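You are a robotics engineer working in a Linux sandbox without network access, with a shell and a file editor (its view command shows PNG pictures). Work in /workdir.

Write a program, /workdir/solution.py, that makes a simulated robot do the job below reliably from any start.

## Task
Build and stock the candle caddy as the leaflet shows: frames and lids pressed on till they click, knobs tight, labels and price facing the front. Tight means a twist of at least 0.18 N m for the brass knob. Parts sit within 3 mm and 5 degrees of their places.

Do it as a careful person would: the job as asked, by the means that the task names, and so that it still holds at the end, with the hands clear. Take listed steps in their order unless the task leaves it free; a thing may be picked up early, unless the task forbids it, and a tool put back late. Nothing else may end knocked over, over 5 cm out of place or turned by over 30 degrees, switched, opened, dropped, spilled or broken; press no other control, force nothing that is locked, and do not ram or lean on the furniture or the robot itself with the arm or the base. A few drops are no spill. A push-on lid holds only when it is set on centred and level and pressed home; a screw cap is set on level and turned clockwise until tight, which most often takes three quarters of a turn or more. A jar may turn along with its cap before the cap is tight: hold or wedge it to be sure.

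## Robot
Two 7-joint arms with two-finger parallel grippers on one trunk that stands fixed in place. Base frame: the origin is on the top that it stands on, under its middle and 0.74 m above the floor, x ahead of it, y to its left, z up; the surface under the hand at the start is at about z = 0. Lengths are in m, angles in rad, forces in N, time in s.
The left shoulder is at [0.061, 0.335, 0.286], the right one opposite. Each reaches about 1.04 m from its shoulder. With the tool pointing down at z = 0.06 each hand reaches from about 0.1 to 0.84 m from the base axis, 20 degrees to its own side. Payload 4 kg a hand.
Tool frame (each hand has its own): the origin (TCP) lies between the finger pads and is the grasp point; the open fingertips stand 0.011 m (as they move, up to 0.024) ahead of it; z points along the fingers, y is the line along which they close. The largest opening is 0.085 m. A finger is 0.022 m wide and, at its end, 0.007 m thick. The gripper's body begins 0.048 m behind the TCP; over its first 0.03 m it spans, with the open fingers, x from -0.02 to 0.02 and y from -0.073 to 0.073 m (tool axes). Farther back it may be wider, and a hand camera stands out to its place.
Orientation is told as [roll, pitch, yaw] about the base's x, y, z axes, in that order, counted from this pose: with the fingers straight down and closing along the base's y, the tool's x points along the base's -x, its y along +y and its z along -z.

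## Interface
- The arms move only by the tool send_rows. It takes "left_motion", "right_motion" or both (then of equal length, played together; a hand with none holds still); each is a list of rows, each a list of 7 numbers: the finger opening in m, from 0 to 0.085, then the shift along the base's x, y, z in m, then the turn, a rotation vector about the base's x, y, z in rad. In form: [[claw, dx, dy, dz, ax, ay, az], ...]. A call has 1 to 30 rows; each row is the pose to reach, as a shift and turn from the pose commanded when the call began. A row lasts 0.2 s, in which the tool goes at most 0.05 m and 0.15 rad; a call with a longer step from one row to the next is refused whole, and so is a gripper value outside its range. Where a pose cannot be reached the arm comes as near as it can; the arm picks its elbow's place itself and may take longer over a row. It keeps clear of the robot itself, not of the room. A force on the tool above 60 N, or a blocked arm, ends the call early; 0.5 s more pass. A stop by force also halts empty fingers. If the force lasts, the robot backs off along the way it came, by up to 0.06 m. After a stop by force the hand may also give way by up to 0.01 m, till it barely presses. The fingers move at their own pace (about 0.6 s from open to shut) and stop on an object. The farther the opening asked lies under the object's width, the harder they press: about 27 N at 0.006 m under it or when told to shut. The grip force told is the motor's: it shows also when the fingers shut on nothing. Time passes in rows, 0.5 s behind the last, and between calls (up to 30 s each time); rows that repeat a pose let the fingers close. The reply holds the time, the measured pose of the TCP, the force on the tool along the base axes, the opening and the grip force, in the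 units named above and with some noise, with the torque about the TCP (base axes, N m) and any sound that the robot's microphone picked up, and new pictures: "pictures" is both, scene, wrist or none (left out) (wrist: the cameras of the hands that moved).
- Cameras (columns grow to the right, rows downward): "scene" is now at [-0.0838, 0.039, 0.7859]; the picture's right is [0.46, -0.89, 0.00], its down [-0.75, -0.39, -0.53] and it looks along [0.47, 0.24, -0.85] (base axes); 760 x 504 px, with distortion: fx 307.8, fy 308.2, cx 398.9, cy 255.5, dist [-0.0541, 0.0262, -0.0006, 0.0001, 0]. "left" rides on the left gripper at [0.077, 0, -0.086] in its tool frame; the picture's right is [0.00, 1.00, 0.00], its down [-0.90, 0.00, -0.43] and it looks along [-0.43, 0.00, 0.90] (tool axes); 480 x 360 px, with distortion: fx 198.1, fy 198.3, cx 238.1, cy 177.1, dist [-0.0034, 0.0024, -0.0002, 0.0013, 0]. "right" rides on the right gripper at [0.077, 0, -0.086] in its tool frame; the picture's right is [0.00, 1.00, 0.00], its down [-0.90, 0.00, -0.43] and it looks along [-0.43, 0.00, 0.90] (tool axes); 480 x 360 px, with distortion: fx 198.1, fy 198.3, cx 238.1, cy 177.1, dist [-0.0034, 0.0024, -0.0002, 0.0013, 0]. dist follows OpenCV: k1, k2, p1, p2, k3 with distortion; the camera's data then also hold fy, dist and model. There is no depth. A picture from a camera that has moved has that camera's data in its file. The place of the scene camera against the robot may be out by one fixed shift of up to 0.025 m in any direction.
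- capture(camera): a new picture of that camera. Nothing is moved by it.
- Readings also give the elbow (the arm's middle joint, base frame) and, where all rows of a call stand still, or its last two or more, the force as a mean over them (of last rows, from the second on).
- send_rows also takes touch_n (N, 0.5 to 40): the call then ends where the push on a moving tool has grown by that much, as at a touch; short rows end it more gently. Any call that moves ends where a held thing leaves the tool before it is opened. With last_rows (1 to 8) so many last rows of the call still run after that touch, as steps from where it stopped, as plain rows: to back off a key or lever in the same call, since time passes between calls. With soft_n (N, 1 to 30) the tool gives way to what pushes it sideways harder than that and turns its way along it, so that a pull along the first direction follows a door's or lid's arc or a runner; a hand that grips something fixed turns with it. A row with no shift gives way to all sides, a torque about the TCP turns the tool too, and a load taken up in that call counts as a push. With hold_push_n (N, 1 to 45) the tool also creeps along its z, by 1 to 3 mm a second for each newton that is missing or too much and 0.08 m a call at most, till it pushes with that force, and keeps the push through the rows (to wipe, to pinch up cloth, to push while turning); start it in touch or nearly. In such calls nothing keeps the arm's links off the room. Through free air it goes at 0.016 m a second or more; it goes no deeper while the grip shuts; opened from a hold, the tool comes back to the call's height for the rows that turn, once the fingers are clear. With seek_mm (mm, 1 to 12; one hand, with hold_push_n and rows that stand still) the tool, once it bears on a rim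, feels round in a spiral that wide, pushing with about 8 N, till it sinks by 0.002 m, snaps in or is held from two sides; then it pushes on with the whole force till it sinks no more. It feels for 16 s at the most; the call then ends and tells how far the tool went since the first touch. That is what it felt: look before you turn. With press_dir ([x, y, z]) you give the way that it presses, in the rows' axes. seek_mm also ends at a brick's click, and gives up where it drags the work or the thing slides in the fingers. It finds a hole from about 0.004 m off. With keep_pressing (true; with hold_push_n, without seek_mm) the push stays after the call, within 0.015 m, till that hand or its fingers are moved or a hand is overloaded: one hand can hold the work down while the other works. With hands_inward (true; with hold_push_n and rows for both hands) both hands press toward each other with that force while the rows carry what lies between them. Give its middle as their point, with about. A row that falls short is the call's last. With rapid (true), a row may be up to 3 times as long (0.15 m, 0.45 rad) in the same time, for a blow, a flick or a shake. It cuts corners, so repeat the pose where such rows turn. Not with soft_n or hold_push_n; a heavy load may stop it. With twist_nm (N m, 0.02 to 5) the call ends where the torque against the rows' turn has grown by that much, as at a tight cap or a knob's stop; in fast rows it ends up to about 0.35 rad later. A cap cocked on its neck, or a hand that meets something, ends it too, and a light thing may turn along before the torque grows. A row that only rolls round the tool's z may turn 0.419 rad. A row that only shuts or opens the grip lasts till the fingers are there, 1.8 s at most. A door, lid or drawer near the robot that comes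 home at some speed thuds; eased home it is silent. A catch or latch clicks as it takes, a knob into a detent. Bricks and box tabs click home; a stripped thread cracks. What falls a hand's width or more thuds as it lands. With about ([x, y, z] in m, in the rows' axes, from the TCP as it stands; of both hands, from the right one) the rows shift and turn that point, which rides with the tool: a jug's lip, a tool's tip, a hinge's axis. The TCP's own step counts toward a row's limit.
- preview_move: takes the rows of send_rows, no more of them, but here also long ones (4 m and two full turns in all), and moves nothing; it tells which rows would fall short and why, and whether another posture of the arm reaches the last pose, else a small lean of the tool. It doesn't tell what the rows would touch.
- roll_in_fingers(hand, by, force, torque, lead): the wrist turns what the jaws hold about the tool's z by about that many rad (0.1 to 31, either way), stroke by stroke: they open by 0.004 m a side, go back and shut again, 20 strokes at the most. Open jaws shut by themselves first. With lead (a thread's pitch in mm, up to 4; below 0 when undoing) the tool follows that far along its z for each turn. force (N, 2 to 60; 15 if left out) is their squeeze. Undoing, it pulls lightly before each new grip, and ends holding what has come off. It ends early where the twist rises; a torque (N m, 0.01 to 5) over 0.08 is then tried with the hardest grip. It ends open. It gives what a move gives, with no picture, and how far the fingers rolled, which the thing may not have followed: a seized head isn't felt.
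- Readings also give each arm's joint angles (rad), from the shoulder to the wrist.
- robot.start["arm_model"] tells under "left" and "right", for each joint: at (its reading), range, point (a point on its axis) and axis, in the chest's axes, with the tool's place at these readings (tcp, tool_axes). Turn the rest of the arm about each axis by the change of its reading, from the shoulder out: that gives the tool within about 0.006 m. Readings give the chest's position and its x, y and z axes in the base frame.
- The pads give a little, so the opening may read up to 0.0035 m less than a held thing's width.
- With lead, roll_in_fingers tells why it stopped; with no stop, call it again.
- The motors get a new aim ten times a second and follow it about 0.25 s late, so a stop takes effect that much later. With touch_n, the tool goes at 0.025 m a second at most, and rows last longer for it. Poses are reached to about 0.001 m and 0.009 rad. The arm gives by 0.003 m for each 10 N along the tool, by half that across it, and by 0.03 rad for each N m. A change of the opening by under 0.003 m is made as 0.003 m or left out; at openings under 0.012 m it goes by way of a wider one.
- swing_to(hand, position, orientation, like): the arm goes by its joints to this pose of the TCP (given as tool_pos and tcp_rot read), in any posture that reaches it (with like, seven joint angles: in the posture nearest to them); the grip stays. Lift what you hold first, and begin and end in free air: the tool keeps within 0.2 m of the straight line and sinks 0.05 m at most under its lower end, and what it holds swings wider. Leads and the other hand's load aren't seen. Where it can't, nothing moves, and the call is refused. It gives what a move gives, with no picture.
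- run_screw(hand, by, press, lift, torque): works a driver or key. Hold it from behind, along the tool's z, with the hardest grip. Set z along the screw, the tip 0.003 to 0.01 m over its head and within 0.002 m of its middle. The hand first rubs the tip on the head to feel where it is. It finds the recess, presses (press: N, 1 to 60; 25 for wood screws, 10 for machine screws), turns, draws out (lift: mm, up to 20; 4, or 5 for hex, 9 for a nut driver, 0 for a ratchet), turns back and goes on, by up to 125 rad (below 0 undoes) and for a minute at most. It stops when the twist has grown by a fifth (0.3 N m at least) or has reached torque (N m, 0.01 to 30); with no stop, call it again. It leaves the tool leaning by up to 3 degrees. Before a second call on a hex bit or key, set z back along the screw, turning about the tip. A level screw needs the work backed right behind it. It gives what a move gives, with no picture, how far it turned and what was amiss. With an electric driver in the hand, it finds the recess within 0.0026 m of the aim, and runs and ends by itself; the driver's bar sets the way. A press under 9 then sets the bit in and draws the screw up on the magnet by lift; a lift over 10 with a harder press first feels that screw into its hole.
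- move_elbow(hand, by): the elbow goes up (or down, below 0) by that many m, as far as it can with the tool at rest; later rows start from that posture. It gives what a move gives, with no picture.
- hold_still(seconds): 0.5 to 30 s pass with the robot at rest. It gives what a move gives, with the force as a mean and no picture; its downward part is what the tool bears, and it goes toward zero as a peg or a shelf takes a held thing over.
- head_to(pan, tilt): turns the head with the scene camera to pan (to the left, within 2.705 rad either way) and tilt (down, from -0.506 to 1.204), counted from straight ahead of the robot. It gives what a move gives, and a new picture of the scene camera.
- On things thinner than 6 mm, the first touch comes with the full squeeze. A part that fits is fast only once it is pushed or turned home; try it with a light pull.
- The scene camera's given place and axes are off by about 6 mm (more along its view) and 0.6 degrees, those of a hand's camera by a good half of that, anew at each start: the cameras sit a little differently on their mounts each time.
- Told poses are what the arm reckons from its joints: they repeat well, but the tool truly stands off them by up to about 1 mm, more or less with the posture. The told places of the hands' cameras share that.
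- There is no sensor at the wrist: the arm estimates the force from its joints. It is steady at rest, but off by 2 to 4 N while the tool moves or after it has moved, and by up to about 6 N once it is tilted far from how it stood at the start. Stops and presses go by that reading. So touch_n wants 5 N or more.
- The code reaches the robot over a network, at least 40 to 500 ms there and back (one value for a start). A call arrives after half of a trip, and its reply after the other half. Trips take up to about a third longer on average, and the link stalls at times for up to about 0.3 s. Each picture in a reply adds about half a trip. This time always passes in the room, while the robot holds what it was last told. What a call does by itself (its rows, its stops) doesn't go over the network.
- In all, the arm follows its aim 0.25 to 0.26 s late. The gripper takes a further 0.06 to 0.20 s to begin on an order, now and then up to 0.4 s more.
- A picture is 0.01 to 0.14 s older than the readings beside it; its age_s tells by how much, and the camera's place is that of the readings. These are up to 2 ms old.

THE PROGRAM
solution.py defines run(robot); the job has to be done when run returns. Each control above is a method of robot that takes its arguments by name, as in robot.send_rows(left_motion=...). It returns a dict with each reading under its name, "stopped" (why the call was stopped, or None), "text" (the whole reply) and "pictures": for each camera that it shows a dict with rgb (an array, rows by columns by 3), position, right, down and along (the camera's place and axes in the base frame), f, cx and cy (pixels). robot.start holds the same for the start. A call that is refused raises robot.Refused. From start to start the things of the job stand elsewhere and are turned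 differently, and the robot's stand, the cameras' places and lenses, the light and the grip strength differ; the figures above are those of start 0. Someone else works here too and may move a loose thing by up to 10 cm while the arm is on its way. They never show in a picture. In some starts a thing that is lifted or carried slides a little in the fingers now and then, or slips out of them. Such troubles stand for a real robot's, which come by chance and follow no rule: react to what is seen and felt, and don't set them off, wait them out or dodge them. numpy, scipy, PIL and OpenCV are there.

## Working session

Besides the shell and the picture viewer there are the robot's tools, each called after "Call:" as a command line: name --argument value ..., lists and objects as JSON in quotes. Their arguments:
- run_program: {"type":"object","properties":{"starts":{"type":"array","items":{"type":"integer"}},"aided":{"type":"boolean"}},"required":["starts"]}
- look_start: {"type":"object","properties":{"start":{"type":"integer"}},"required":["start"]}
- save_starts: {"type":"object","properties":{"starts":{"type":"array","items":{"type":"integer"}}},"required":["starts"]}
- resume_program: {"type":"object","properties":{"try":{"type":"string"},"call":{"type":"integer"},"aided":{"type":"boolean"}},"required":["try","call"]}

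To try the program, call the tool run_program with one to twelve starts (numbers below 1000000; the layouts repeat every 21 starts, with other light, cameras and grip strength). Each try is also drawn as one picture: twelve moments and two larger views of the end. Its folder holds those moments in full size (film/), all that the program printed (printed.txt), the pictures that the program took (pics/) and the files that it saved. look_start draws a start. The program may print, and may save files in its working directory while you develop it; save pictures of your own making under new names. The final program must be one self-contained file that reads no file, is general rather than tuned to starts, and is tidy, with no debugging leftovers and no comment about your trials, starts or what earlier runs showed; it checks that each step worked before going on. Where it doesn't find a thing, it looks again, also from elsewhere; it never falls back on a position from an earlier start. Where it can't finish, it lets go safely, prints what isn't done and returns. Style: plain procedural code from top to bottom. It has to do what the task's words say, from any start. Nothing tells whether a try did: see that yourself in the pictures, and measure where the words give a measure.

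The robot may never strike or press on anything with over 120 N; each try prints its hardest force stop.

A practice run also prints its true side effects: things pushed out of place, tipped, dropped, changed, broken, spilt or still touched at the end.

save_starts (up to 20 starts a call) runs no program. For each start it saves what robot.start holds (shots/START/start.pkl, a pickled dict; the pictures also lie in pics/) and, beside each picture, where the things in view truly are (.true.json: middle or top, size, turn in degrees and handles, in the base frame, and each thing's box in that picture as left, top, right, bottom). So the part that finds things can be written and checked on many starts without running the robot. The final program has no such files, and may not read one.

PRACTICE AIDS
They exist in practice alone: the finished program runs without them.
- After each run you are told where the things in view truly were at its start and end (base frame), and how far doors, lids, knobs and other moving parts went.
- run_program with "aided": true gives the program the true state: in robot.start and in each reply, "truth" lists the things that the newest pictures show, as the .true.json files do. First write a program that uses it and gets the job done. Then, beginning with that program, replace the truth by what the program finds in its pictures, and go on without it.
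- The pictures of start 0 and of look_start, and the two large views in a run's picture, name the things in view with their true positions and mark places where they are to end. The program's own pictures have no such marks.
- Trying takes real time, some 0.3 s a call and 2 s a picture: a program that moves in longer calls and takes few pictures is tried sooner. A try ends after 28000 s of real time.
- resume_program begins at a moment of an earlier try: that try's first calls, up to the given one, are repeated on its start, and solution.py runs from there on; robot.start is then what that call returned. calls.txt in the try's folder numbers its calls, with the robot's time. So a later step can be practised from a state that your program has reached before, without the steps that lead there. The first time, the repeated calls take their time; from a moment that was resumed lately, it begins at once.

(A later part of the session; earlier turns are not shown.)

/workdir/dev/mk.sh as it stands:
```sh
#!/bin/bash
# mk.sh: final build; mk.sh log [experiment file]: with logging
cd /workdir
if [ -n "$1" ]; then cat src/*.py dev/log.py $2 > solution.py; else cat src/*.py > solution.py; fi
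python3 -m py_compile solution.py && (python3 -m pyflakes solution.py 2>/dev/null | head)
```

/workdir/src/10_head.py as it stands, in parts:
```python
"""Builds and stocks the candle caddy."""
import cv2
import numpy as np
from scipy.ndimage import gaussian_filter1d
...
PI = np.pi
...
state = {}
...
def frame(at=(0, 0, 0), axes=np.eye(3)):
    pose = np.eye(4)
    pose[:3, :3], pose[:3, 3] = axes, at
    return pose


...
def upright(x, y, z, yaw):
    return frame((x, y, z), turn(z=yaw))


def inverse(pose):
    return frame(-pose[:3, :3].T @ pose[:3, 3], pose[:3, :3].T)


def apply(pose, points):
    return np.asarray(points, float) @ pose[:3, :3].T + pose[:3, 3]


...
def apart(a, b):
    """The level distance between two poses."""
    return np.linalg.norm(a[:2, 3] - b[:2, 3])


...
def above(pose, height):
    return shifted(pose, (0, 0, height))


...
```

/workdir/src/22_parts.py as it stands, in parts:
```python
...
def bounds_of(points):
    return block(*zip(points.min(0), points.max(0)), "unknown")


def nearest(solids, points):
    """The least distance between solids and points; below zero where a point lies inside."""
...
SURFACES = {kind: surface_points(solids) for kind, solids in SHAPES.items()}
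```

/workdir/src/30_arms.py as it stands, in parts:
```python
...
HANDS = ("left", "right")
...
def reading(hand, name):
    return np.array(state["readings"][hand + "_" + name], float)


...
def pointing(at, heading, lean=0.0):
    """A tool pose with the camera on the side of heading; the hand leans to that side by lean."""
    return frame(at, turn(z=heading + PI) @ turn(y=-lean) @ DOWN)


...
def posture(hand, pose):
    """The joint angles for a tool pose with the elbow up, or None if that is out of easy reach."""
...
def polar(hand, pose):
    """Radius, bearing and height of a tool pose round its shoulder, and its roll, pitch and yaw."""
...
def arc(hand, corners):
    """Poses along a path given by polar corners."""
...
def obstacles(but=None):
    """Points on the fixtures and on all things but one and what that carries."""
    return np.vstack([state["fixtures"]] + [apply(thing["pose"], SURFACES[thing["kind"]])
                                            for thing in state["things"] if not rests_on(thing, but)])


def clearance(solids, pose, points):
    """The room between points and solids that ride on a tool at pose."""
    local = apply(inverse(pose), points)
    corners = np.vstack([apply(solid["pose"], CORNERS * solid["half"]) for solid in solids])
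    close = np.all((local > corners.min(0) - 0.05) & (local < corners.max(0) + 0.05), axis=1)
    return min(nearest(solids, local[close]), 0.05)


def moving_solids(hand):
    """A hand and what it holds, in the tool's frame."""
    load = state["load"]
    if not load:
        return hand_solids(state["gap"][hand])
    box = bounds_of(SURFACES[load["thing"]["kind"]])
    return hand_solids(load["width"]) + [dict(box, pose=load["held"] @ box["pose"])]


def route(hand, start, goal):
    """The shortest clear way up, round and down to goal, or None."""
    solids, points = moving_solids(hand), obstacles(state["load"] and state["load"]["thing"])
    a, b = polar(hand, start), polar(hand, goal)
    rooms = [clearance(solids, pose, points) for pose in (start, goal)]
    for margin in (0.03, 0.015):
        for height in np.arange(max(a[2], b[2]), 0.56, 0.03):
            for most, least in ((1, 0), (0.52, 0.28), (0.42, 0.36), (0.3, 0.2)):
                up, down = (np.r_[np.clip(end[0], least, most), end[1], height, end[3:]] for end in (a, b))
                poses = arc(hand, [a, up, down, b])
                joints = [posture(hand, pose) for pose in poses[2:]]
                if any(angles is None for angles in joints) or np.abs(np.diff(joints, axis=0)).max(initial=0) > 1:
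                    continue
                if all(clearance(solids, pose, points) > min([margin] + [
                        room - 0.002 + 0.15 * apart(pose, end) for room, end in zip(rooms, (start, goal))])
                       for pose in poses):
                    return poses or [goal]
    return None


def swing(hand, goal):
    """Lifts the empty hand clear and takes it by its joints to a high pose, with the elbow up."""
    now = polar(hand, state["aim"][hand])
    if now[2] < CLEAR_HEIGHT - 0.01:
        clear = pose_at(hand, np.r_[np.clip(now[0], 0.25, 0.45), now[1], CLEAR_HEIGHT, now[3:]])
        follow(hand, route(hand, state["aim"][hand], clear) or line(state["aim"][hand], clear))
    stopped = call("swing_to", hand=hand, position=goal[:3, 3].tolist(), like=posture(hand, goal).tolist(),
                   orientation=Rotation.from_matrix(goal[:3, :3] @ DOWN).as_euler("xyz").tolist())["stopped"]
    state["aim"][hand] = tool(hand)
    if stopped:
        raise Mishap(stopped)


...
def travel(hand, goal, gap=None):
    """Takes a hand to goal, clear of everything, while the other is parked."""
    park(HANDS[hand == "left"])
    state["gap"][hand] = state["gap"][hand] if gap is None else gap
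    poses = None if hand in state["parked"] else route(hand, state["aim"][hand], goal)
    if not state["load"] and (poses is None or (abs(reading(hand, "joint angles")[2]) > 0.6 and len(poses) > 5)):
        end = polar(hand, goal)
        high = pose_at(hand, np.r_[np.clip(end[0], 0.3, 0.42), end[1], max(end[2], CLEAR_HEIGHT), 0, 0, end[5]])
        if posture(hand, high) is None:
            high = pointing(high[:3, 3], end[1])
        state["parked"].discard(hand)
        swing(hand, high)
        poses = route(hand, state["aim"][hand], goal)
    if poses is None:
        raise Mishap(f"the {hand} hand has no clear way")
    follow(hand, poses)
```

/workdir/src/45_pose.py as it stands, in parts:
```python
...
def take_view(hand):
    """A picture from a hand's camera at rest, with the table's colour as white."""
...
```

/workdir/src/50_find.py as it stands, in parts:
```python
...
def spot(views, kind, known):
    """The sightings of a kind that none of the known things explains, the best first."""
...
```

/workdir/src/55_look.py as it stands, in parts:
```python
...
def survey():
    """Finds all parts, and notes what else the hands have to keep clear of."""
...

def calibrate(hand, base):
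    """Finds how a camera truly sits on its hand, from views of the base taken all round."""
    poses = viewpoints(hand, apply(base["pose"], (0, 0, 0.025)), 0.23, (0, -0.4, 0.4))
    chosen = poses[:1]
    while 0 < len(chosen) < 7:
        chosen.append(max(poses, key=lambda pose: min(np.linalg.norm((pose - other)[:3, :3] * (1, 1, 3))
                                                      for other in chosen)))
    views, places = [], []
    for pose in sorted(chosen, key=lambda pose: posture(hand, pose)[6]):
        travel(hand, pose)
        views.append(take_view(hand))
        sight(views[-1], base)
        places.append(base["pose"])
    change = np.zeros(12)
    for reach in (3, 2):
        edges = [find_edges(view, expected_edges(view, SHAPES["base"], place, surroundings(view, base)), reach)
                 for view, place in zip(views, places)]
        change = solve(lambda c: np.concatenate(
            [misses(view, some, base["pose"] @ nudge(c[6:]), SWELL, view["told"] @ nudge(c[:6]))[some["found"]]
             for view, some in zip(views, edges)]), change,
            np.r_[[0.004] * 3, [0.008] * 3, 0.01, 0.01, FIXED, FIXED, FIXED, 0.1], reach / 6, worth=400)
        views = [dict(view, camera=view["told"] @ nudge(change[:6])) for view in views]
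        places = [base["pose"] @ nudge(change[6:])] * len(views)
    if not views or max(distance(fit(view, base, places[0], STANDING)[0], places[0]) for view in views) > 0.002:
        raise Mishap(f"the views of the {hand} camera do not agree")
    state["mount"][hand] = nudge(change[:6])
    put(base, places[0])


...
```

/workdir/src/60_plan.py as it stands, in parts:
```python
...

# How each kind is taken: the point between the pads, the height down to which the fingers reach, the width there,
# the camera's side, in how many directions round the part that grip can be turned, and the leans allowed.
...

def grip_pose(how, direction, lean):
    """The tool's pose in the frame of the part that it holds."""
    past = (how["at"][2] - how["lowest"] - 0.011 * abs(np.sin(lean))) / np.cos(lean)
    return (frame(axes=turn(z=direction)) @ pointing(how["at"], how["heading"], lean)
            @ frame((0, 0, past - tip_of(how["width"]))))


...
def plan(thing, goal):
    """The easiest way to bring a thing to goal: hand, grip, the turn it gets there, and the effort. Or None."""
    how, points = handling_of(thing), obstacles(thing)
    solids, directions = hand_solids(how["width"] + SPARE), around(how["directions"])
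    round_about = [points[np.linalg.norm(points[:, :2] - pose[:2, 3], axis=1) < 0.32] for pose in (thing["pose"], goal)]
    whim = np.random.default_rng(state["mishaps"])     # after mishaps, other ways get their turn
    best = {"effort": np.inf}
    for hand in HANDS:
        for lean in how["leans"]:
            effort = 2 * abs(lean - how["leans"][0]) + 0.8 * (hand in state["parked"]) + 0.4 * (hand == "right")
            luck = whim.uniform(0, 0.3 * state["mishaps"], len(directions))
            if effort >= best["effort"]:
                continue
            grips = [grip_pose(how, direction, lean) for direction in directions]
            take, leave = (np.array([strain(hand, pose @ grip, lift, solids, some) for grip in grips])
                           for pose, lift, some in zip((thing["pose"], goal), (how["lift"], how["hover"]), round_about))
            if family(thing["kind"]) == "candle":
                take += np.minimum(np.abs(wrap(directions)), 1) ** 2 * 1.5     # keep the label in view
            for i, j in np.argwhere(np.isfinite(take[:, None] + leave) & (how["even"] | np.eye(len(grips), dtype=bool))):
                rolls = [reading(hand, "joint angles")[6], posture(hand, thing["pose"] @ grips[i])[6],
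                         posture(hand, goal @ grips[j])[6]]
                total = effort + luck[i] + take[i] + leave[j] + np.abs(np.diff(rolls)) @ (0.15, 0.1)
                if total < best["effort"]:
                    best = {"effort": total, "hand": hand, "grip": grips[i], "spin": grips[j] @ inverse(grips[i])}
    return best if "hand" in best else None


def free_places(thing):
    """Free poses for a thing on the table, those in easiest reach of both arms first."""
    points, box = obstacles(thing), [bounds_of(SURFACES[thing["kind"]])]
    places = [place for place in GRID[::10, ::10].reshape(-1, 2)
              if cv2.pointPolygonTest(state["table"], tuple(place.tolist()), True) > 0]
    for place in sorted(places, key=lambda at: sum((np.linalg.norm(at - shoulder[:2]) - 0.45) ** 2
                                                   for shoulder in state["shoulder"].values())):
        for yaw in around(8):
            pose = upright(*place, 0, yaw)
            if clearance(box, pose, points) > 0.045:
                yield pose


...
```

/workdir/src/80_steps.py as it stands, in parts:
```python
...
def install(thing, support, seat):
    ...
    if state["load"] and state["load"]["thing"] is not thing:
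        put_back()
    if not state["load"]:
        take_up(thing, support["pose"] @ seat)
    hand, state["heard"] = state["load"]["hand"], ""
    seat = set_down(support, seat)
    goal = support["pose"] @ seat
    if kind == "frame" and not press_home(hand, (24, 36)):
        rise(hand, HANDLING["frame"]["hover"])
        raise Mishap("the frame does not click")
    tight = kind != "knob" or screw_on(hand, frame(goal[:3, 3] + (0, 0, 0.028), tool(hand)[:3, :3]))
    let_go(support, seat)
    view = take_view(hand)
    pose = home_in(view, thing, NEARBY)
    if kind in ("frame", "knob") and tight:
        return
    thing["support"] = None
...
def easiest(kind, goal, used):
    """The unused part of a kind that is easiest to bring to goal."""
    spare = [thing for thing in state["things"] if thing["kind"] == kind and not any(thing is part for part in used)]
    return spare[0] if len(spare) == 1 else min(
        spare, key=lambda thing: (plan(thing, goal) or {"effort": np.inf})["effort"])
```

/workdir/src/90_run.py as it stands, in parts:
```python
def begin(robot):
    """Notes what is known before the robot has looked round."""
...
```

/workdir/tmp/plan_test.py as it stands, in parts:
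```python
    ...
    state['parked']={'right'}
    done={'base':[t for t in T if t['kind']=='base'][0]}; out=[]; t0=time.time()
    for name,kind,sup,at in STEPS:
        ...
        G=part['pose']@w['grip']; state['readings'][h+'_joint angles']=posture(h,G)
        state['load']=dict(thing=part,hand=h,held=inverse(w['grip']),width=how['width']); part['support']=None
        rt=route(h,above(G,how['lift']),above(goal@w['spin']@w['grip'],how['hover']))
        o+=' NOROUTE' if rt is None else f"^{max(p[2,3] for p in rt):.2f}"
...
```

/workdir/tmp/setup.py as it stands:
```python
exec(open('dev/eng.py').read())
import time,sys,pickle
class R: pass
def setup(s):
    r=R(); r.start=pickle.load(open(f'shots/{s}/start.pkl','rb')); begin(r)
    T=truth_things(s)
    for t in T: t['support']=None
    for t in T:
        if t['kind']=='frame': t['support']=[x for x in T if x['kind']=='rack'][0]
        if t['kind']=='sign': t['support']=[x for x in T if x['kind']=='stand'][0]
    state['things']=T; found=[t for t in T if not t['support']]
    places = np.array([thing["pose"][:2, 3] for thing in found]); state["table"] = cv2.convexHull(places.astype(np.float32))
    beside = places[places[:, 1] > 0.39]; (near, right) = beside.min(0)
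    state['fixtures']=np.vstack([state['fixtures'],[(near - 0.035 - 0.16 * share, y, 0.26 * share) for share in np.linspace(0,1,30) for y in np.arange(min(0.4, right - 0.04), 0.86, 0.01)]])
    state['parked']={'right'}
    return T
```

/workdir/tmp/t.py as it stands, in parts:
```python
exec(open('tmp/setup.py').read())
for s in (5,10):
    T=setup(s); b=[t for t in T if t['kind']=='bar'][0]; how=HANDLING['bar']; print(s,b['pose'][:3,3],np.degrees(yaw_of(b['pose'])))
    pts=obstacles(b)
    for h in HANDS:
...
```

```bash
cd /workdir; python3 - <<'E'
p='/workdir/src/30_arms.py'; s=open(p).read()
a=s.index('def route(hand'); b=s.index('def swing')
s=s[:a]+'''def detours(a, b):
    """Corners between two polar ones: first plain ways up, round and down, then ways picked at random."""
    lowest = max(a[2], b[2])
    for margin in (0.03, 0.015):
        for height in np.arange(lowest, 0.56, 0.03):
            for most, least in ((1, 0), (0.52, 0.28), (0.42, 0.36), (0.3, 0.2)):
                yield margin, [np.r_[np.clip(end[0], least, most), end[1], height, end[3:]] for end in (a, b)]
    chance = np.random.default_rng(0)
    for _ in range(600):
        up, down = (end + chance.uniform(-1, 1, 6) * (0.08, 0.1, 0, 0, 0, 0) * chance.integers(2)
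                    + (0, 0, chance.uniform(0, 0.25), 0, 0, 0) for end in (a, b))
        via = a + (b - a) * chance.uniform(size=6)
        via[[0, 2]] = chance.uniform(0.25, 0.62), lowest + chance.uniform(0, 0.2)
        yield 0.015, [up, via, down]


def route(hand, start, goal):
    """A clear way from start to goal, or None."""
    solids, points = moving_solids(hand), obstacles(state["load"] and state["load"]["thing"])
    a, b = polar(hand, start), polar(hand, goal)
    rooms = [clearance(solids, pose, points) for pose in (start, goal)]
    for margin, corners in detours(a, b):
        poses = arc(hand, [a, *corners, b])
        joints = [posture(hand, pose) for pose in poses[2:]]
        if any(angles is None for angles in joints) or np.abs(np.diff(joints, axis=0)).max(initial=0) > 1:
            continue
        if all(clearance(solids, pose, points) > min([margin] + [
                room - 0.002 + 0.15 * apart(pose, end) for room, end in zip(rooms, (start, goal))]) for pose in poses):
            return poses or [goal]
    return None


'''+s[b:]
open(p,'w').write(s)

p='/workdir/src/60_plan.py'; s=open(p).read()
a=s.index('# How each kind is taken'); b=s.index('SPARE =')
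s=s[:a]+'''# How a kind of part is handled:
#   spots       points between the pads, the best first; lowest: the height down to which the fingers reach
#   width       between the pads; heading: the camera's side; leans: of the hand, the best first
#   directions  in how many the grip can be turned round the part; even: whether the part fits in each of them
#   lift        from this far above, the part is looked at and taken; hover: the same for its seat
#   entry       this far above its seat the part first meets it; depth: once below this, it is in
Handling = namedtuple("Handling", "spots lowest width heading leans directions even lift hover entry depth")
LEANS = (0, -0.2, 0.2, -0.4, 0.4, -0.6, 0.6)
HANDLING = {
    "candle": Handling([(0, 0, 0.046)], 0.031, 0.047, -PI / 2, LEANS, 24, False, 0.06, 0.04, 0.008, 0.002),
    "lid": Handling([(0, 0, 0.012)], 0.0045, 0.0485, 0, LEANS[:5], 16, True, 0.07, 0.035, 0.006, 0.0034),
    "frame": Handling([(0, 0, 0.2)], 0.186, 0.016, 0, LEANS[:5], 2, True, 0.085, 0.05, 0.024, 0.012),
    "tier": Handling([(0, 0, 0.023)], 0.006, 0.0595, 0, LEANS[:5], 2, True, 0.08, 0.16, 0.135, 0.01),
    "bar": Handling([(x, 0, 0.009) for x in (0.05, 0.085, -0.11, 0.12)], 0.002, 0.022, 0, LEANS, 2, True,
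                    0.08, 0.06, 0.028, 0.008),
    "knob": Handling([(0, 0, 0.012)], 0.0045, 0.0255, 0, LEANS[:1], 16, True, 0.07, 0.04, 0.012, 0.0085),
    "sign": Handling([(0, -0.004, 0.021)], 0.0125, 0.06, -PI / 2, (0.3, 0.2, 0.4, 0.55), 1, False,
                     0.07, 0.045, 0.01, 0.005),
    "stand": Handling([(0, 0, 0.011)], 0.005, 0.04, 0, LEANS[:5], 2, False, 0.07, 0.05, 0.002, 0.003)}
'''+s[b:]
import re
s=re.sub(r'how\["(\w+)"\]',r'how.\1',s)
s=s.replace('def grip_pose(how, direction, lean):','def grip_pose(how, spot, direction, lean):').replace('how.at[2]','spot[2]').replace('pointing(how.at,','pointing(spot,')
s=s.replace('''    for hand in HANDS:
        for lean in how.leans:
            effort = 2 * abs(lean - how.leans[0]) + 0.8 * (hand in state["parked"]) + 0.4 * (hand == "right")
''','''    for hand in HANDS:
        for (rank, point), lean in product(enumerate(how.spots), how.leans):
            effort = rank + 2 * abs(lean - how.leans[0]) + 0.8 * (hand in state["parked"]) + 0.4 * (hand == "right")
''').replace('grip_pose(how, direction, lean) for','grip_pose(how, point, direction, lean) for').replace('grip_pose(how, spot,','grip_pose(how, point,').replace('(spot[2]','(point[2]').replace('pointing(spot,','pointing(point,')
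open(p,'w').write(s)
for p in('/workdir/src/70_handle.py','/workdir/src/80_steps.py'):
    s=open(p).read(); s=re.sub(r'how\["(\w+)"\]',r'how.\1',s); s=s.replace('HANDLING["frame"]["hover"]','HANDLING["frame"].hover')
    s=s.replace('''(plan(thing, goal) or {"effort": np.inf})["effort"])''','''(plan(thing, goal) or {"effort": np.inf})["effort"] + 3 * apart(thing["pose"], goal))''')
    open(p,'w').write(s)
p='/workdir/src/10_head.py'; s=open(p).read()
s=s.replace('import cv2\n','from collections import namedtuple\nfrom itertools import product\n\nimport cv2\n',1)
open(p,'w').write(s)
p='/workdir/src/55_look.py'; s=open(p).read()
a=s.index('    places = np.array([thing["pose"][:2, 3] for thing in found])'); b=s.index('def calibrate')
s=s[:a]+'''    fence_off()


def fence_off():
    """Notes where there is surely table, and the leaflet, which leans back behind the parts beside the left arm."""
    points = np.vstack([apply(thing["pose"], SURFACES[thing["kind"]]) for thing in state["things"]])
    state["table"] = cv2.convexHull(points[:, :2].astype(np.float32))
    foot = points[points[:, 1] > 0.42, 0].min(initial=0.3) - 0.005
    leaflet = [(foot - 0.16 * share, y, 0.26 * share) for share in np.linspace(0, 1, 30) for y in np.arange(0.39, 0.86, 0.01)]
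    state["fixtures"] = np.vstack([state["fixtures"], leaflet])


'''+s[b:]
open(p,'w').write(s)
p='/workdir/src/60_plan.py'; s=open(p).read()
s=s.replace('tuple(place.tolist()), True) > 0]','tuple(place.tolist()), True) > 0.03]')
open(p,'w').write(s)

s=open('tmp/setup.py').read()
a=s.index("    state['things']=T;"); b=s.index("    state['parked']")
s=s[:a]+'''    rng=np.random.default_rng(s); state['things']=T
    for k,n,lo,hi in(('lid',5,(0.36,-0.2),(0.56,0.0)),('brown candle',3,(0.25,0.5),(0.45,0.68)),('green candle',2,(0.25,0.5),(0.45,0.68))):
        while sum(t['kind']==k for t in T)<n:
            P=upright(*rng.uniform(lo,hi),0,0)
            if nearest([bounds_of(SURFACES[k])],apply(inverse(P),obstacles()))>0.02: T.append(dict(kind=k,pose=P,support=None))
    fence_off()
'''+s[b:]
open('tmp/setup.py','w').write(s)
s=open('tmp/plan_test.py').read()
s="exec(open('tmp/setup.py').read())\nfor s in map(int,sys.argv[1:]):\n    T=setup(s)\n"+s[s.index("    done={'base'"):].replace("how['width']","how.width").replace("how['lift']","how.lift").replace("how['hover']","how.hover")
open('tmp/plan_test.py','w').write(s)
E
dev/mk.sh log; (python3 tmp/plan_test.py 0 1 2 3 4 5 6 7 8 9 > tmp/p1.txt 2>&1 &  python3 tmp/plan_test.py 10 11 12 13 14 15 16 17 18 19 > tmp/p2.txt 2>&1; wait); cat tmp/p1.txt tmp/p2.txt | sed -E 's/ [a-z]{2}:l0\.[0-9](\/0\.[23])?\^[0-9.]+//g'
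```

```text
0 8s ba:l0.9/0.4^0.32 si:l1.7/0.2^0.11
1 15s ca:l1.6^0.14 ca:l1.1^0.17 si:RELAY[ 0.44 -0.02]r2.8/0.3^0.32
2 11s ba:l1.1/0.2 NOROUTE si:l1.6/0.2^0.11
3 8s ba:l1.0/0.4^0.32 si:l1.5/0.3^0.11
4 10s ca:l1.2^0.25 ba:l0.9/0.4^0.32 si:l1.6/0.3^0.11
5 8s ca:l1.2^0.34 ba:l3.2/0.4^0.32 si:l1.7/0.3^0.11
6 40s ca:l1.8/0.4^0.17 ca:l1.0/0.4^0.14 ca:RELAY[ 0.36 -0.02]l0.3^0.34 ba:l1.8/0.2^0.32 si:l1.6/0.3^0.11
7 10s ca:l1.1^0.14 ca:l1.5/0.2^0.25 si:l1.6/0.3^0.11
8 7s ba:l1.4/0.6^0.32 si:l1.7/0.2^0.11
9 14s ca:l1.5^0.14 ba:l1.0/0.2^0.32 si:RELAY[ 0.36 -0.06]r2.8/0.3^0.29
10 10s ba:l3.0/0.6^0.32 si:l1.7/0.3^0.11
11 12s ca:l1.1^0.14 si:RELAY[ 0.44 -0.06]r2.7/0.3^0.29
12 7s ba:l0.9/0.4^0.32 si:l2.2/0.2^0.11
13 15s ca:l2.5/0.2^0.14 ca:l1.0^0.17 ca:l1.2/0.2^0.25 ba:l0.9/0.4^0.32 si:RELAY[ 0.4  -0.02]r2.8/0.3^0.31
14 12s ca:l1.9^0.25 ba:r2.2/0.4^0.32 si:l1.7/0.2^0.11
15 7s ca:l1.0/0.4^0.29 ba:l1.1/0.4^0.32 si:l1.6/0.3^0.11
16 8s ba:l1.2/0.4^0.32 si:l1.6/0.3^0.11
17 9s si:l1.6/0.3^0.11
18 14s ca:l1.5^0.14 ca:l1.0/0.2^0.31 ba:l1.0/0.4^0.32 si:RELAY[ 0.36 -0.02]r2.8/0.3^0.11
19 9s ba:l1.0/0.2^0.32 si:l1.6/0.3^0.11
```

```bash
cd /workdir; python3 - <<'E'
p='/workdir/src/30_arms.py'; s=open(p).read()
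s=s.replace('''def moving_solids(hand):
    """A hand and what it holds, in the tool's frame."""
    load = state["load"]
''','''def moving_solids(hand, load):
    """A hand and what it holds, in the tool's frame."""
''')
s=s.replace('''def route(hand, start, goal):
    """A clear way from start to goal, or None."""
    solids, points = moving_solids(hand), obstacles(state["load"] and state["load"]["thing"])
''','''def route(hand, start, goal, load=None):
    """A clear way from start to goal for a hand and its load, or None."""
    solids, points = moving_solids(hand, load), obstacles(load and load["thing"])
''')
s=s.replace('''else route(hand, state["aim"][hand], goal)
    if not state''','''else route(hand, state["aim"][hand], goal, state["load"])
    if not state''')
open(p,'w').write(s)
p='/workdir/src/55_look.py'; s=open(p).read()
s=s.replace('moving_solids(hand), obs','moving_solids(hand, state["load"]), obs')
open(p,'w').write(s)
p='/workdir/src/60_plan.py'; s=open(p).read()
a=s.index('            for i, j in np.argwhere'); b=s.index('    return best if "hand" in best')
s=s[:a]+'''            first, second = (np.array([(0 if angles is None else angles[6]) for angles in (
                posture(hand, pose @ grip) for grip in grips)]) for pose in (thing["pose"], goal))
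            take += luck + 0.15 * np.abs(first - reading(hand, "joint angles")[6])
            totals = effort + take[:, None] + leave + 0.1 * np.abs(first[:, None] - second)
            totals[~(how.even | np.eye(len(grips), dtype=bool))] = np.inf
            i, j = np.unravel_index(totals.argmin(), totals.shape)
            if totals[i, j] < best["effort"] and route(
                    hand, above(thing["pose"] @ grips[i], how.lift), above(goal @ grips[j], how.hover),
                    {"thing": thing, "held": inverse(grips[i]), "width": how.width}):
                best = {"effort": totals[i, j], "hand": hand, "grip": grips[i], "spin": grips[j] @ inverse(grips[i])}
'''+s[b:]
open(p,'w').write(s)
s=open('tmp/plan_test.py').read().replace("how.hover))","how.hover),state['load'])"); open('tmp/plan_test.py','w').write(s)
E
dev/mk.sh log; python3 tmp/plan_test.py 2 0 6
```

```text
2 22s ca:l0.5^0.14 ca:l0.1^0.14 ca:l0.3^0.14 li:l0.1^0.16 li:l0.1^0.16 li:l0.1^0.16 fr:l0.1^0.30 fr:l0.2^0.33 ti:l0.2^0.34 ca:l0.2^0.25 ca:l0.9^0.28 li:l0.1^0.34 li:l0.5^0.31 ba:r2.2/0.2^0.32 kn:l0.8^0.32 kn:l0.1^0.32 si:l1.9/0.2^0.11
0 9s ca:l0.5^0.14 ca:l0.1^0.14 ca:l0.1^0.17 li:l0.1^0.16 li:l0.1^0.16 li:l0.1^0.16 fr:l0.1^0.30 fr:l0.1^0.36 ti:l0.1^0.34 ca:l0.2^0.28 ca:l0.5^0.34 li:l0.1^0.34 li:l0.5/0.2^0.28 ba:l0.9/0.4^0.32 kn:l0.1^0.32 kn:l0.2^0.32 si:l1.7/0.2^0.11
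6 41s ca:l0.8/0.2^0.14 ca:l1.8/0.4^0.17 ca:l1.0/0.4^0.14 li:l0.1^0.16 li:l0.4/0.2^0.16 li:l0.8/0.2^0.16 fr:l0.1^0.30 fr:l0.6/0.2^0.36 ti:l0.3^0.34 ca:RELAY[ 0.36 -0.02]l0.3^0.34 ca:l0.3^0.25 li:l0.1^0.28 li:l0.1^0.28 ba:l1.8/0.2^0.32 kn:l0.1^0.35 kn:l0.1^0.32 si:l1.6/0.3^0.11
```

```bash
cd /workdir; cat > dev/ex8.py <<'E'
def _experiment(robot):
    begin(robot); survey()
    foot=state['fixtures'][-1][0]+0.16
    for y in (0.52,0.68):
        P=pointing((max(foot-0.03,0.12),y,0.27),0.0,0.2)
        try: travel('left',P); take_view('left')
        except Mishap as e: print(e)
E
dev/mk.sh log dev/ex8.py
```

```text
(no output)
```

Call:
run_program --starts '[1,2,7,12,38]'

```text
start 1: the program ran to its end; ended at 44 s after 24 calls; force stops 0; side effects: none; picture: runs/019_start1/film.png
truly, at the start (base frame, m): caddy base middle [0.306, 0.222, 0.018], turned -107.0 degrees; upper tier middle [0.479, 0.245, 0.014], turned 79.0 degrees; wooden handle bar middle [0.12, 0.095, 0.008], turned -101.0 degrees; small brown candle middle [0.388, 0.476, 0.031], turned 98.0 degrees; small green candle middle [0.392, 0.562, 0.031], turned 48.0 degrees; small brown candle middle [0.293, 0.683, 0.031], turned 28.0 degrees; small green candle middle [0.219, 0.52, 0.031], turned 104.0 degrees; small brown candle middle [0.287, 0.604, 0.031], turned 55.0 degrees; chalk price sign middle [0.496, 0.702, 0.023], turned 67.0 degrees; end frame middle [0.268, -0.124, 0.131], turned 78.0 degrees; brass knob middle [0.466, 0.438, 0.012], turned 106.0 degrees; end frame middle [0.286, -0.036, 0.131], turned 78.0 degrees; brass knob middle [0.542, 0.539, 0.012], turned 88.0 degrees; small candle lid middle [0.508, 0.001, 0.009], turned 86.0 degrees; small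 candle lid middle [0.523, -0.076, 0.009], turned -48.0 degrees; small candle lid middle [0.484, -0.155, 0.009], turned 96.0 degrees
truly, at the end (base frame, m): caddy base middle [0.306, 0.222, 0.018], turned -107.0 degrees; upper tier middle [0.479, 0.245, 0.014], turned 79.0 degrees; wooden handle bar middle [0.12, 0.095, 0.008], turned -101.0 degrees; small brown candle middle [0.388, 0.476, 0.031], turned 98.0 degrees; small green candle middle [0.392, 0.562, 0.031], turned 48.0 degrees; small brown candle middle [0.293, 0.683, 0.031], turned 28.0 degrees; small green candle middle [0.219, 0.52, 0.031], turned 104.0 degrees; small brown candle middle [0.287, 0.604, 0.031], turned 55.0 degrees; chalk price sign middle [0.496, 0.702, 0.023], turned 67.0 degrees; end frame middle [0.268, -0.124, 0.131], turned 78.0 degrees; brass knob middle [0.466, 0.438, 0.012], turned 106.0 degrees; end frame middle [0.286, -0.036, 0.131], turned 78.0 degrees; brass knob middle [0.542, 0.539, 0.012], turned 88.0 degrees; small candle lid middle [0.508, 0.001, 0.009], turned 86.0 degrees; small candle lid middle [0.523, -0.076, 0.009], turned -48.0 degrees; small candle lid middle [0.484, -0.155, 0.009], turned 96.0 degrees

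start 2: the program ran to its end; ended at 48 s after 27 calls; force stops 0; side effects: none; picture: runs/019_start2/film.png
truly, at the start (base frame, m): caddy base middle [0.37, 0.21, 0.018], turned 89.0 degrees; upper tier middle [0.569, 0.286, 0.014], turned 85.0 degrees; wooden handle bar middle [0.232, 0.249, 0.008], turned 100.0 degrees; small brown candle middle [0.453, 0.446, 0.031], turned 102.0 degrees; small green candle middle [0.441, 0.56, 0.031], turned 41.0 degrees; small brown candle middle [0.431, 0.647, 0.031], turned -88.0 degrees; small green candle middle [0.35, 0.534, 0.031], turned 163.0 degrees; small brown candle middle [0.348, 0.608, 0.031], turned 89.0 degrees; chalk price sign middle [0.543, 0.654, 0.023], turned 130.0 degrees; end frame middle [0.234, -0.144, 0.131], turned 98.0 degrees; brass knob middle [0.578, 0.512, 0.012], turned 88.0 degrees; end frame middle [0.221, -0.055, 0.131], turned 98.0 degrees; brass knob middle [0.588, 0.567, 0.012], turned 116.0 degrees; small candle lid middle [0.535, 0.045, 0.009], turned 59.0 degrees; small candle lid middle [0.562, -0.068, 0.009], turned 74.0 degrees; small candle lid middle [0.467, -0.22, 0.009], turned 57.0 degrees
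truly, at the end (base frame, m): caddy base middle [0.37, 0.21, 0.018], turned 89.0 degrees; upper tier middle [0.569, 0.286, 0.014], turned 85.0 degrees; wooden handle bar middle [0.232, 0.249, 0.008], turned 100.0 degrees; small brown candle middle [0.453, 0.446, 0.031], turned 102.0 degrees; small green candle middle [0.441, 0.56, 0.031], turned 41.0 degrees; small brown candle middle [0.431, 0.647, 0.031], turned -88.0 degrees; small green candle middle [0.35, 0.534, 0.031], turned 163.0 degrees; small brown candle middle [0.348, 0.608, 0.031], turned 89.0 degrees; chalk price sign middle [0.543, 0.654, 0.023], turned 130.0 degrees; end frame middle [0.234, -0.144, 0.131], turned 98.0 degrees; brass knob middle [0.578, 0.512, 0.012], turned 88.0 degrees; end frame middle [0.221, -0.055, 0.131], turned 98.0 degrees; brass knob middle [0.588, 0.567, 0.012], turned 116.0 degrees; small candle lid middle [0.535, 0.045, 0.009], turned 59.0 degrees; small candle lid middle [0.562, -0.068, 0.009], turned 74.0 degrees; small candle lid middle [0.467, -0.22, 0.009], turned 57.0 degrees

start 7: the program ran to its end; ended at 51 s after 27 calls; force stops 0; side effects: none; picture: runs/019_start7/film.png
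truly, at the start (base frame, m): caddy base middle [0.37, 0.24, 0.018], turned 94.0 degrees; upper tier middle [0.555, 0.257, 0.014], turned 99.0 degrees; wooden handle bar middle [0.232, 0.228, 0.008], turned 104.0 degrees; small brown candle middle [0.445, 0.456, 0.031], turned -89.0 degrees; small green candle middle [0.458, 0.556, 0.031], turned 45.0 degrees; small brown candle middle [0.318, 0.701, 0.031], turned -44.0 degrees; small green candle middle [0.271, 0.505, 0.031], turned 101.0 degrees; small brown candle middle [0.354, 0.574, 0.031], turned 173.0 degrees; chalk price sign middle [0.557, 0.619, 0.023], turned 59.0 degrees; end frame middle [0.303, -0.16, 0.131], turned 117.0 degrees; brass knob middle [0.596, 0.455, 0.012], turned 111.0 degrees; end frame middle [0.262, -0.08, 0.131], turned 117.0 degrees; brass knob middle [0.544, 0.462, 0.012], turned 69.0 degrees; small candle lid middle [0.491, 0.05, 0.009], turned 94.0 degrees; small candle lid middle [0.568, -0.063, 0.009], turned 49.0 degrees; small candle lid middle [0.543, -0.188, 0.009], turned 95.0 degrees
truly, at the end (base frame, m): caddy base middle [0.37, 0.24, 0.018], turned 94.0 degrees; upper tier middle [0.555, 0.257, 0.014], turned 99.0 degrees; wooden handle bar middle [0.232, 0.228, 0.008], turned 104.0 degrees; small brown candle middle [0.445, 0.456, 0.031], turned -89.0 degrees; small green candle middle [0.458, 0.556, 0.031], turned 45.0 degrees; small brown candle middle [0.318, 0.701, 0.031], turned -44.0 degrees; small green candle middle [0.271, 0.505, 0.031], turned 101.0 degrees; small brown candle middle [0.354, 0.574, 0.031], turned 173.0 degrees; chalk price sign middle [0.557, 0.619, 0.023], turned 59.0 degrees; end frame middle [0.303, -0.16, 0.131], turned 117.0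 degrees; brass knob middle [0.596, 0.455, 0.012], turned 111.0 degrees; end frame middle [0.262, -0.08, 0.131], turned 117.0 degrees; brass knob middle [0.544, 0.462, 0.012], turned 69.0 degrees; small candle lid middle [0.491, 0.05, 0.009], turned 94.0 degrees; small candle lid middle [0.568, -0.063, 0.009], turned 49.0 degrees; small candle lid middle [0.543, -0.188, 0.009], turned 95.0 degrees

start 12: the program ran to its end; ended at 47 s after 26 calls; force stops 0; side effects: none; picture: runs/019_start12/film.png
truly, at the start (base frame, m): caddy base middle [0.403, 0.223, 0.018], turned 96.0 degrees; upper tier middle [0.549, 0.275, 0.014], turned 89.0 degrees; wooden handle bar middle [0.233, 0.236, 0.008], turned 84.0 degrees; small brown candle middle [0.434, 0.487, 0.031], turned 136.0 degrees; small green candle middle [0.458, 0.58, 0.031], turned 177.0 degrees; small brown candle middle [0.406, 0.675, 0.031], turned 117.0 degrees; small green candle middle [0.333, 0.514, 0.031], turned 81.0 degrees; small brown candle middle [0.319, 0.656, 0.031], turned 171.0 degrees; chalk price sign middle [0.569, 0.688, 0.023], turned 111.0 degrees; end frame middle [0.329, -0.088, 0.131], turned 119.0 degrees; brass knob middle [0.502, 0.465, 0.012], turned 98.0 degrees; end frame middle [0.285, -0.01, 0.131], turned 119.0 degrees; brass knob middle [0.527, 0.574, 0.012], turned 71.0 degrees; small candle lid middle [0.528, 0.035, 0.009], turned 95.0 degrees; small candle lid middle [0.563, -0.062, 0.009], turned -175.0 degrees; small candle lid middle [0.454, -0.189, 0.009], turned -150.0 degrees
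truly, at the end (base frame, m): caddy base middle [0.403, 0.223, 0.018], turned 96.0 degrees; upper tier middle [0.549, 0.275, 0.014], turned 89.0 degrees; wooden handle bar middle [0.233, 0.236, 0.008], turned 84.0 degrees; small brown candle middle [0.434, 0.487, 0.031], turned 136.0 degrees; small green candle middle [0.458, 0.58, 0.031], turned 177.0 degrees; small brown candle middle [0.406, 0.675, 0.031], turned 117.0 degrees; small green candle middle [0.333, 0.514, 0.031], turned 81.0 degrees; small brown candle middle [0.319, 0.656, 0.031], turned 171.0 degrees; chalk price sign middle [0.569, 0.688, 0.023], turned 111.0 degrees; end frame middle [0.329, -0.088, 0.131], turned 119.0 degrees; brass knob middle [0.502, 0.465, 0.012], turned 98.0 degrees; end frame middle [0.285, -0.01, 0.131], turned 119.0 degrees; brass knob middle [0.527, 0.574, 0.012], turned 71.0 degrees; small candle lid middle [0.528, 0.035, 0.009], turned 95.0 degrees; small candle lid middle [0.563, -0.062, 0.009], turned -175.0 degrees; small candle lid middle [0.454, -0.189, 0.009], turned -150.0 degrees

start 38: the program ran to its end; ended at 47 s after 24 calls; force stops 0; side effects: none; picture: runs/019_start38/film.png
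truly, at the start (base frame, m): caddy base middle [0.41, 0.238, 0.018], turned 94.0 degrees; upper tier middle [0.569, 0.303, 0.014], turned -91.0 degrees; wooden handle bar middle [0.254, 0.232, 0.008], turned 83.0 degrees; small brown candle middle [0.438, 0.45, 0.031], turned 138.0 degrees; small green candle middle [0.459, 0.548, 0.031], turned 22.0 degrees; small brown candle middle [0.367, 0.699, 0.031], turned 146.0 degrees; small green candle middle [0.313, 0.466, 0.031], turned 26.0 degrees; small brown candle middle [0.37, 0.615, 0.031], turned 135.0 degrees; chalk price sign middle [0.459, 0.722, 0.023], turned 66.0 degrees; end frame middle [0.319, -0.126, 0.131], turned 95.0 degrees; brass knob middle [0.526, 0.492, 0.012], turned 99.0 degrees; end frame middle [0.311, -0.036, 0.131], turned 95.0 degrees; brass knob middle [0.577, 0.516, 0.012], turned -3.0 degrees; small candle lid middle [0.582, 0.015, 0.009], turned 95.0 degrees; small candle lid middle [0.53, -0.081, 0.009], turned 90.0 degrees; small candle lid middle [0.532, -0.165, 0.009], turned 123.0 degrees
truly, at the end (base frame, m): caddy base middle [0.41, 0.238, 0.018], turned 94.0 degrees; upper tier middle [0.569, 0.303, 0.014], turned -91.0 degrees; wooden handle bar middle [0.254, 0.232, 0.008], turned 83.0 degrees; small brown candle middle [0.438, 0.45, 0.031], turned 138.0 degrees; small green candle middle [0.459, 0.548, 0.031], turned 22.0 degrees; small brown candle middle [0.367, 0.699, 0.031], turned 146.0 degrees; small green candle middle [0.313, 0.466, 0.031], turned 26.0 degrees; small brown candle middle [0.37, 0.615, 0.031], turned 135.0 degrees; chalk price sign middle [0.459, 0.722, 0.023], turned 66.0 degrees; end frame middle [0.319, -0.126, 0.131], turned 95.0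 degrees; brass knob middle [0.526, 0.492, 0.012], turned 99.0 degrees; end frame middle [0.311, -0.036, 0.131], turned 95.0 degrees; brass knob middle [0.577, 0.516, 0.012], turned -3.0 degrees; small candle lid middle [0.582, 0.015, 0.009], turned 95.0 degrees; small candle lid middle [0.53, -0.081, 0.009], turned 90.0 degrees; small candle lid middle [0.532, -0.165, 0.009], turned 123.0 degrees
```

```bash
cd /workdir; cat runs/019_start1/log.txt | cut -c1-170; for s in 2 7 12 38; do tail -1 runs/019_start$s/log.txt; done; python3 - <<'E'
import cv2,glob,numpy as np
rows=[]
for s in (1,2,7,12,38):
    f=sorted(glob.glob(f'runs/019_start{s}/pics/*left.png'))[-2:]
    rows.append(np.vstack([cv2.rotate(cv2.imread(x)[0:300],cv2.ROTATE_180) for x in f]))
cv2.imwrite('tmp/a.png',np.hstack(rows[:3]));cv2.imwrite('tmp/b.png',np.hstack(rows[3:]))
E
```

```text
  #1 t1 r 4  p[344.3  18.  380.4] F[1. 2. 1.] gap85.2 q3 0.03 q7 2.27
  #2 t9 r swing_to  p[ 420.  -330.1  660.3] F[2. 2. 0.] gap85.2 q3 0.04 q7 -0.01
  #3 t14 l 20  p[250.4 704.8 400. ] F[-3. -1.  0.] gap85.2 q3 0.45 q7 0.09
  #6 t18 l 7  p[428.3 532.2 400.2] F[-0. -1.  0.] gap85.2 q3 0.17 q7 0.04
  #9 t21 l 7  p[477.7 288.4 399.5] F[-1. -2.  0.] gap85.2 q3 -0.11 q7 -0.01
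  #12 t25 l 7  p[380.9  59.9 399.9] F[-2. -1. -0.] gap85.2 q3 -0.38 q7 -0.07
  #15 t29 l 6  p[192.6 -68.7 400. ] F[-2. -1.  1.] gap85.2 q3 -0.62 q7 -0.12
    base [323.9 222.9   0. ] [   0.     0.  -105.7]
    tier [488. 252.   0.] [ 0.   0.  79.3]
    bar [128.  88.   0.] [ 0.   0.  78.7]
    rack [288. -80.   0.] [ 0.   0.  81.6]
    lid [ 496. -156.    0.] [0. 0. 0.]
    lid [532. -72.   0.] [0. 0. 0.]
    lid [516.   4.   0.] [0. 0. 0.]
    lid [444.  20.   0.] [0. 0. 0.]
    lid [420. -76.   0.] [0. 0. 0.]
    stand [496. 712.   0.] [ 0.   0.  68.8]
    knob [548. 548.   0.] [0. 0. 0.]
    knob [472. 444.   0.] [0. 0. 0.]
    green candle [216. 524.   0.] [0. 0. 0.]
    green candle [392. 568.   0.] [0. 0. 0.]
    brown candle [292. 692.   0.] [0. 0. 0.]
    brown candle [284. 612.   0.] [0. 0. 0.]
    brown candle [392. 484.   0.] [0. 0. 0.]
    frame [ 281.4 -124.5    6. ] [ 0.   0.  81.6]
    frame [294.6 -35.5   6. ] [ 0.   0.  81.6]
    sign [496. 712.   6.] [ 0.   0.  68.8]
  #18 t37 l swing_to  p[198.1 597.5 380.5] F[-1.  0. -1.] gap85.2 q3 0.03 q7 1.10
  #19 t39 l 6  p[156.8 518.9 269.4] F[-2.  2. -0.] gap85.2 q3 -0.07 q7 0.82
  #22 t43 l 6  p[157.3 680.9 270.2] F[-2.  1.  2.] gap85.2 q3 0.02 q7 1.10
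END calls 24 t44 real 28 cpu 2
END calls 27 t48 real 31 cpu 2
END calls 27 t51 real 32 cpu 2
END calls 26 t47 real 29 cpu 2
END calls 24 t46 real 29 cpu 2
```

View /workdir/tmp/a.png

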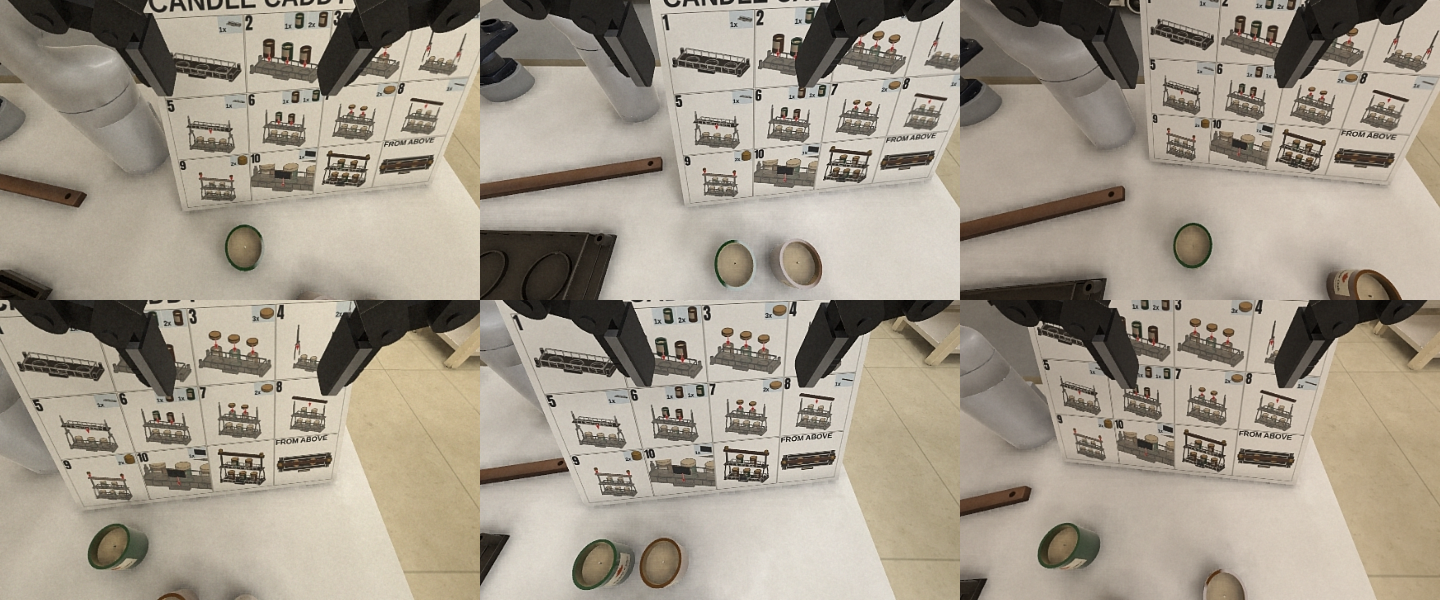

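```bash
cd /workdir; python3 - <<'E'
import cv2,glob,numpy as np
out=[]
for s in (1,2,7,12,38):
    f=sorted(glob.glob(f'runs/019_start{s}/pics/*left.png'))[-2]
    im=cv2.rotate(cv2.imread(f)[0:300],cv2.ROTATE_180)[0:150,235:345].astype(np.float32)
    g=im.mean(2,keepdims=True); im=np.clip((g+(im-g)*2.2)*1.4,0,255).astype(np.uint8)
    out.append(cv2.resize(im,None,fx=2.8,fy=2.8,interpolation=cv2.INTER_CUBIC))
cv2.imwrite('tmp/a.png',np.hstack(out))
E
```

```text
(no output)
```

View /workdir/tmp/a.png

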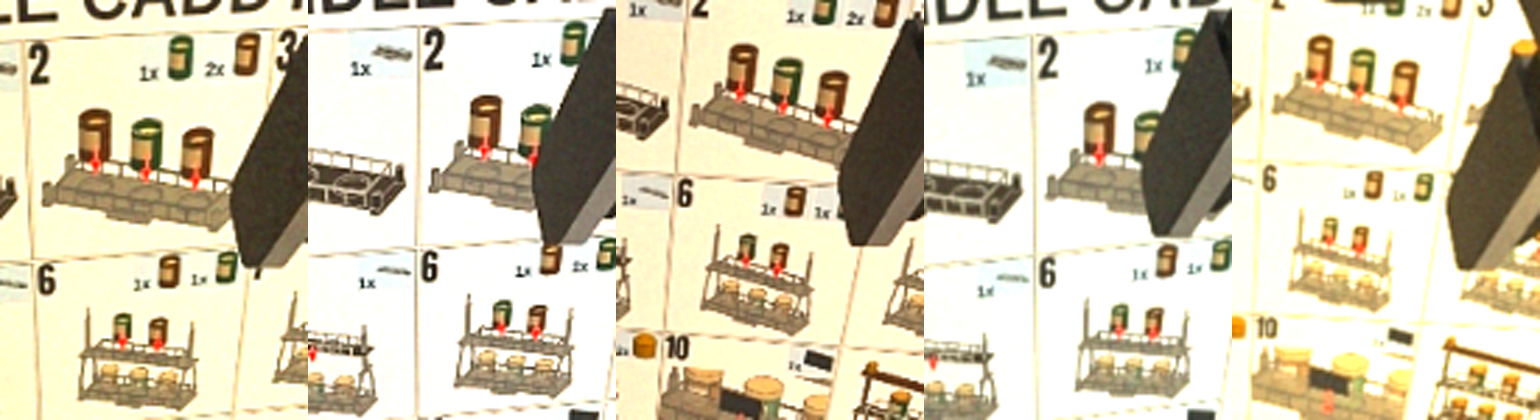

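```bash
cd /workdir; dev/mk.sh log
```

```text
(no output)
```

Call:
run_program --starts '[0]' --aided true

```text
start 0: the program ran to its end; ended at 322 s after 111 calls; force stops 0; side effects: none; picture: runs/020_start0/film.png
truly, at the start (base frame, m): caddy base middle [0.374, 0.226, 0.018], turned 86.0 degrees; upper tier middle [0.513, 0.259, 0.014], turned 91.0 degrees; wooden handle bar middle [0.18, 0.222, 0.008], turned -94.0 degrees; small brown candle middle [0.438, 0.478, 0.031], turned 98.0 degrees; small green candle middle [0.421, 0.565, 0.031], turned 43.0 degrees; small brown candle middle [0.344, 0.687, 0.031], turned 103.0 degrees; small green candle middle [0.281, 0.519, 0.031], turned 104.0 degrees; small brown candle middle [0.243, 0.618, 0.031], turned 174.0 degrees; chalk price sign middle [0.553, 0.686, 0.023], turned 111.0 degrees; end frame middle [0.278, -0.141, 0.131], turned 82.0 degrees; brass knob middle [0.571, 0.471, 0.012], turned 115.0 degrees; end frame middle [0.29, -0.052, 0.131], turned 82.0 degrees; brass knob middle [0.544, 0.552, 0.012], turned 101.0 degrees; small candle lid middle [0.564, 0.027, 0.009], turned 107.0 degrees; small candle lid middle [0.528, -0.05, 0.009], turned 111.0 degrees; small candle lid middle [0.563, -0.187, 0.009], turned 86.0 degrees
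truly, at the end (base frame, m): caddy base middle [0.374, 0.226, 0.018], turned 86.0 degrees; upper tier middle [0.513, 0.259, 0.014], turned 91.0 degrees; wooden handle bar middle [0.18, 0.222, 0.008], turned -94.0 degrees; small brown candle middle [0.438, 0.478, 0.031], turned 98.0 degrees; small green candle middle [0.421, 0.565, 0.031], turned 43.0 degrees; small brown candle middle [0.344, 0.687, 0.031], turned 103.0 degrees; small green candle middle [0.281, 0.519, 0.031], turned 104.0 degrees; chalk price sign middle [0.553, 0.686, 0.023], turned 111.0 degrees; end frame middle [0.278, -0.141, 0.131], turned 82.0 degrees; brass knob middle [0.571, 0.471, 0.012], turned 115.0 degrees; end frame middle [0.29, -0.052, 0.131], turned 82.0 degrees; brass knob middle [0.544, 0.552, 0.012], turned 101.0 degrees; small candle lid middle [0.564, 0.027, 0.009], turned 107.0 degrees; small candle lid middle [0.528, -0.05, 0.009], turned 111.0 degrees; small candle lid middle [0.563, -0.187, 0.009], turned 86.0 degrees; small candle lid middle [0.403, -0.022, 0.009], turned 117.0 degrees
Trying again: the base is not where it was
Trying again: the base is not where it was
Trying again: the base is not where it was
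Trying again: the base is not where it was
Trying again: the base is not where it was
Trying again: the base is not where it was
Trying again: the base is not where it was
Trying again: the base is not where it was
Stopped: the base is not where it was. Not done: left lower candle, middle lower candle, right lower candle, left lower lid, middle lower lid, right lower lid, left frame, right frame, upper tier, left upper candle, right upper candle, left upper lid, right upper lid, handle bar, left knob, right knob, price sign.
```

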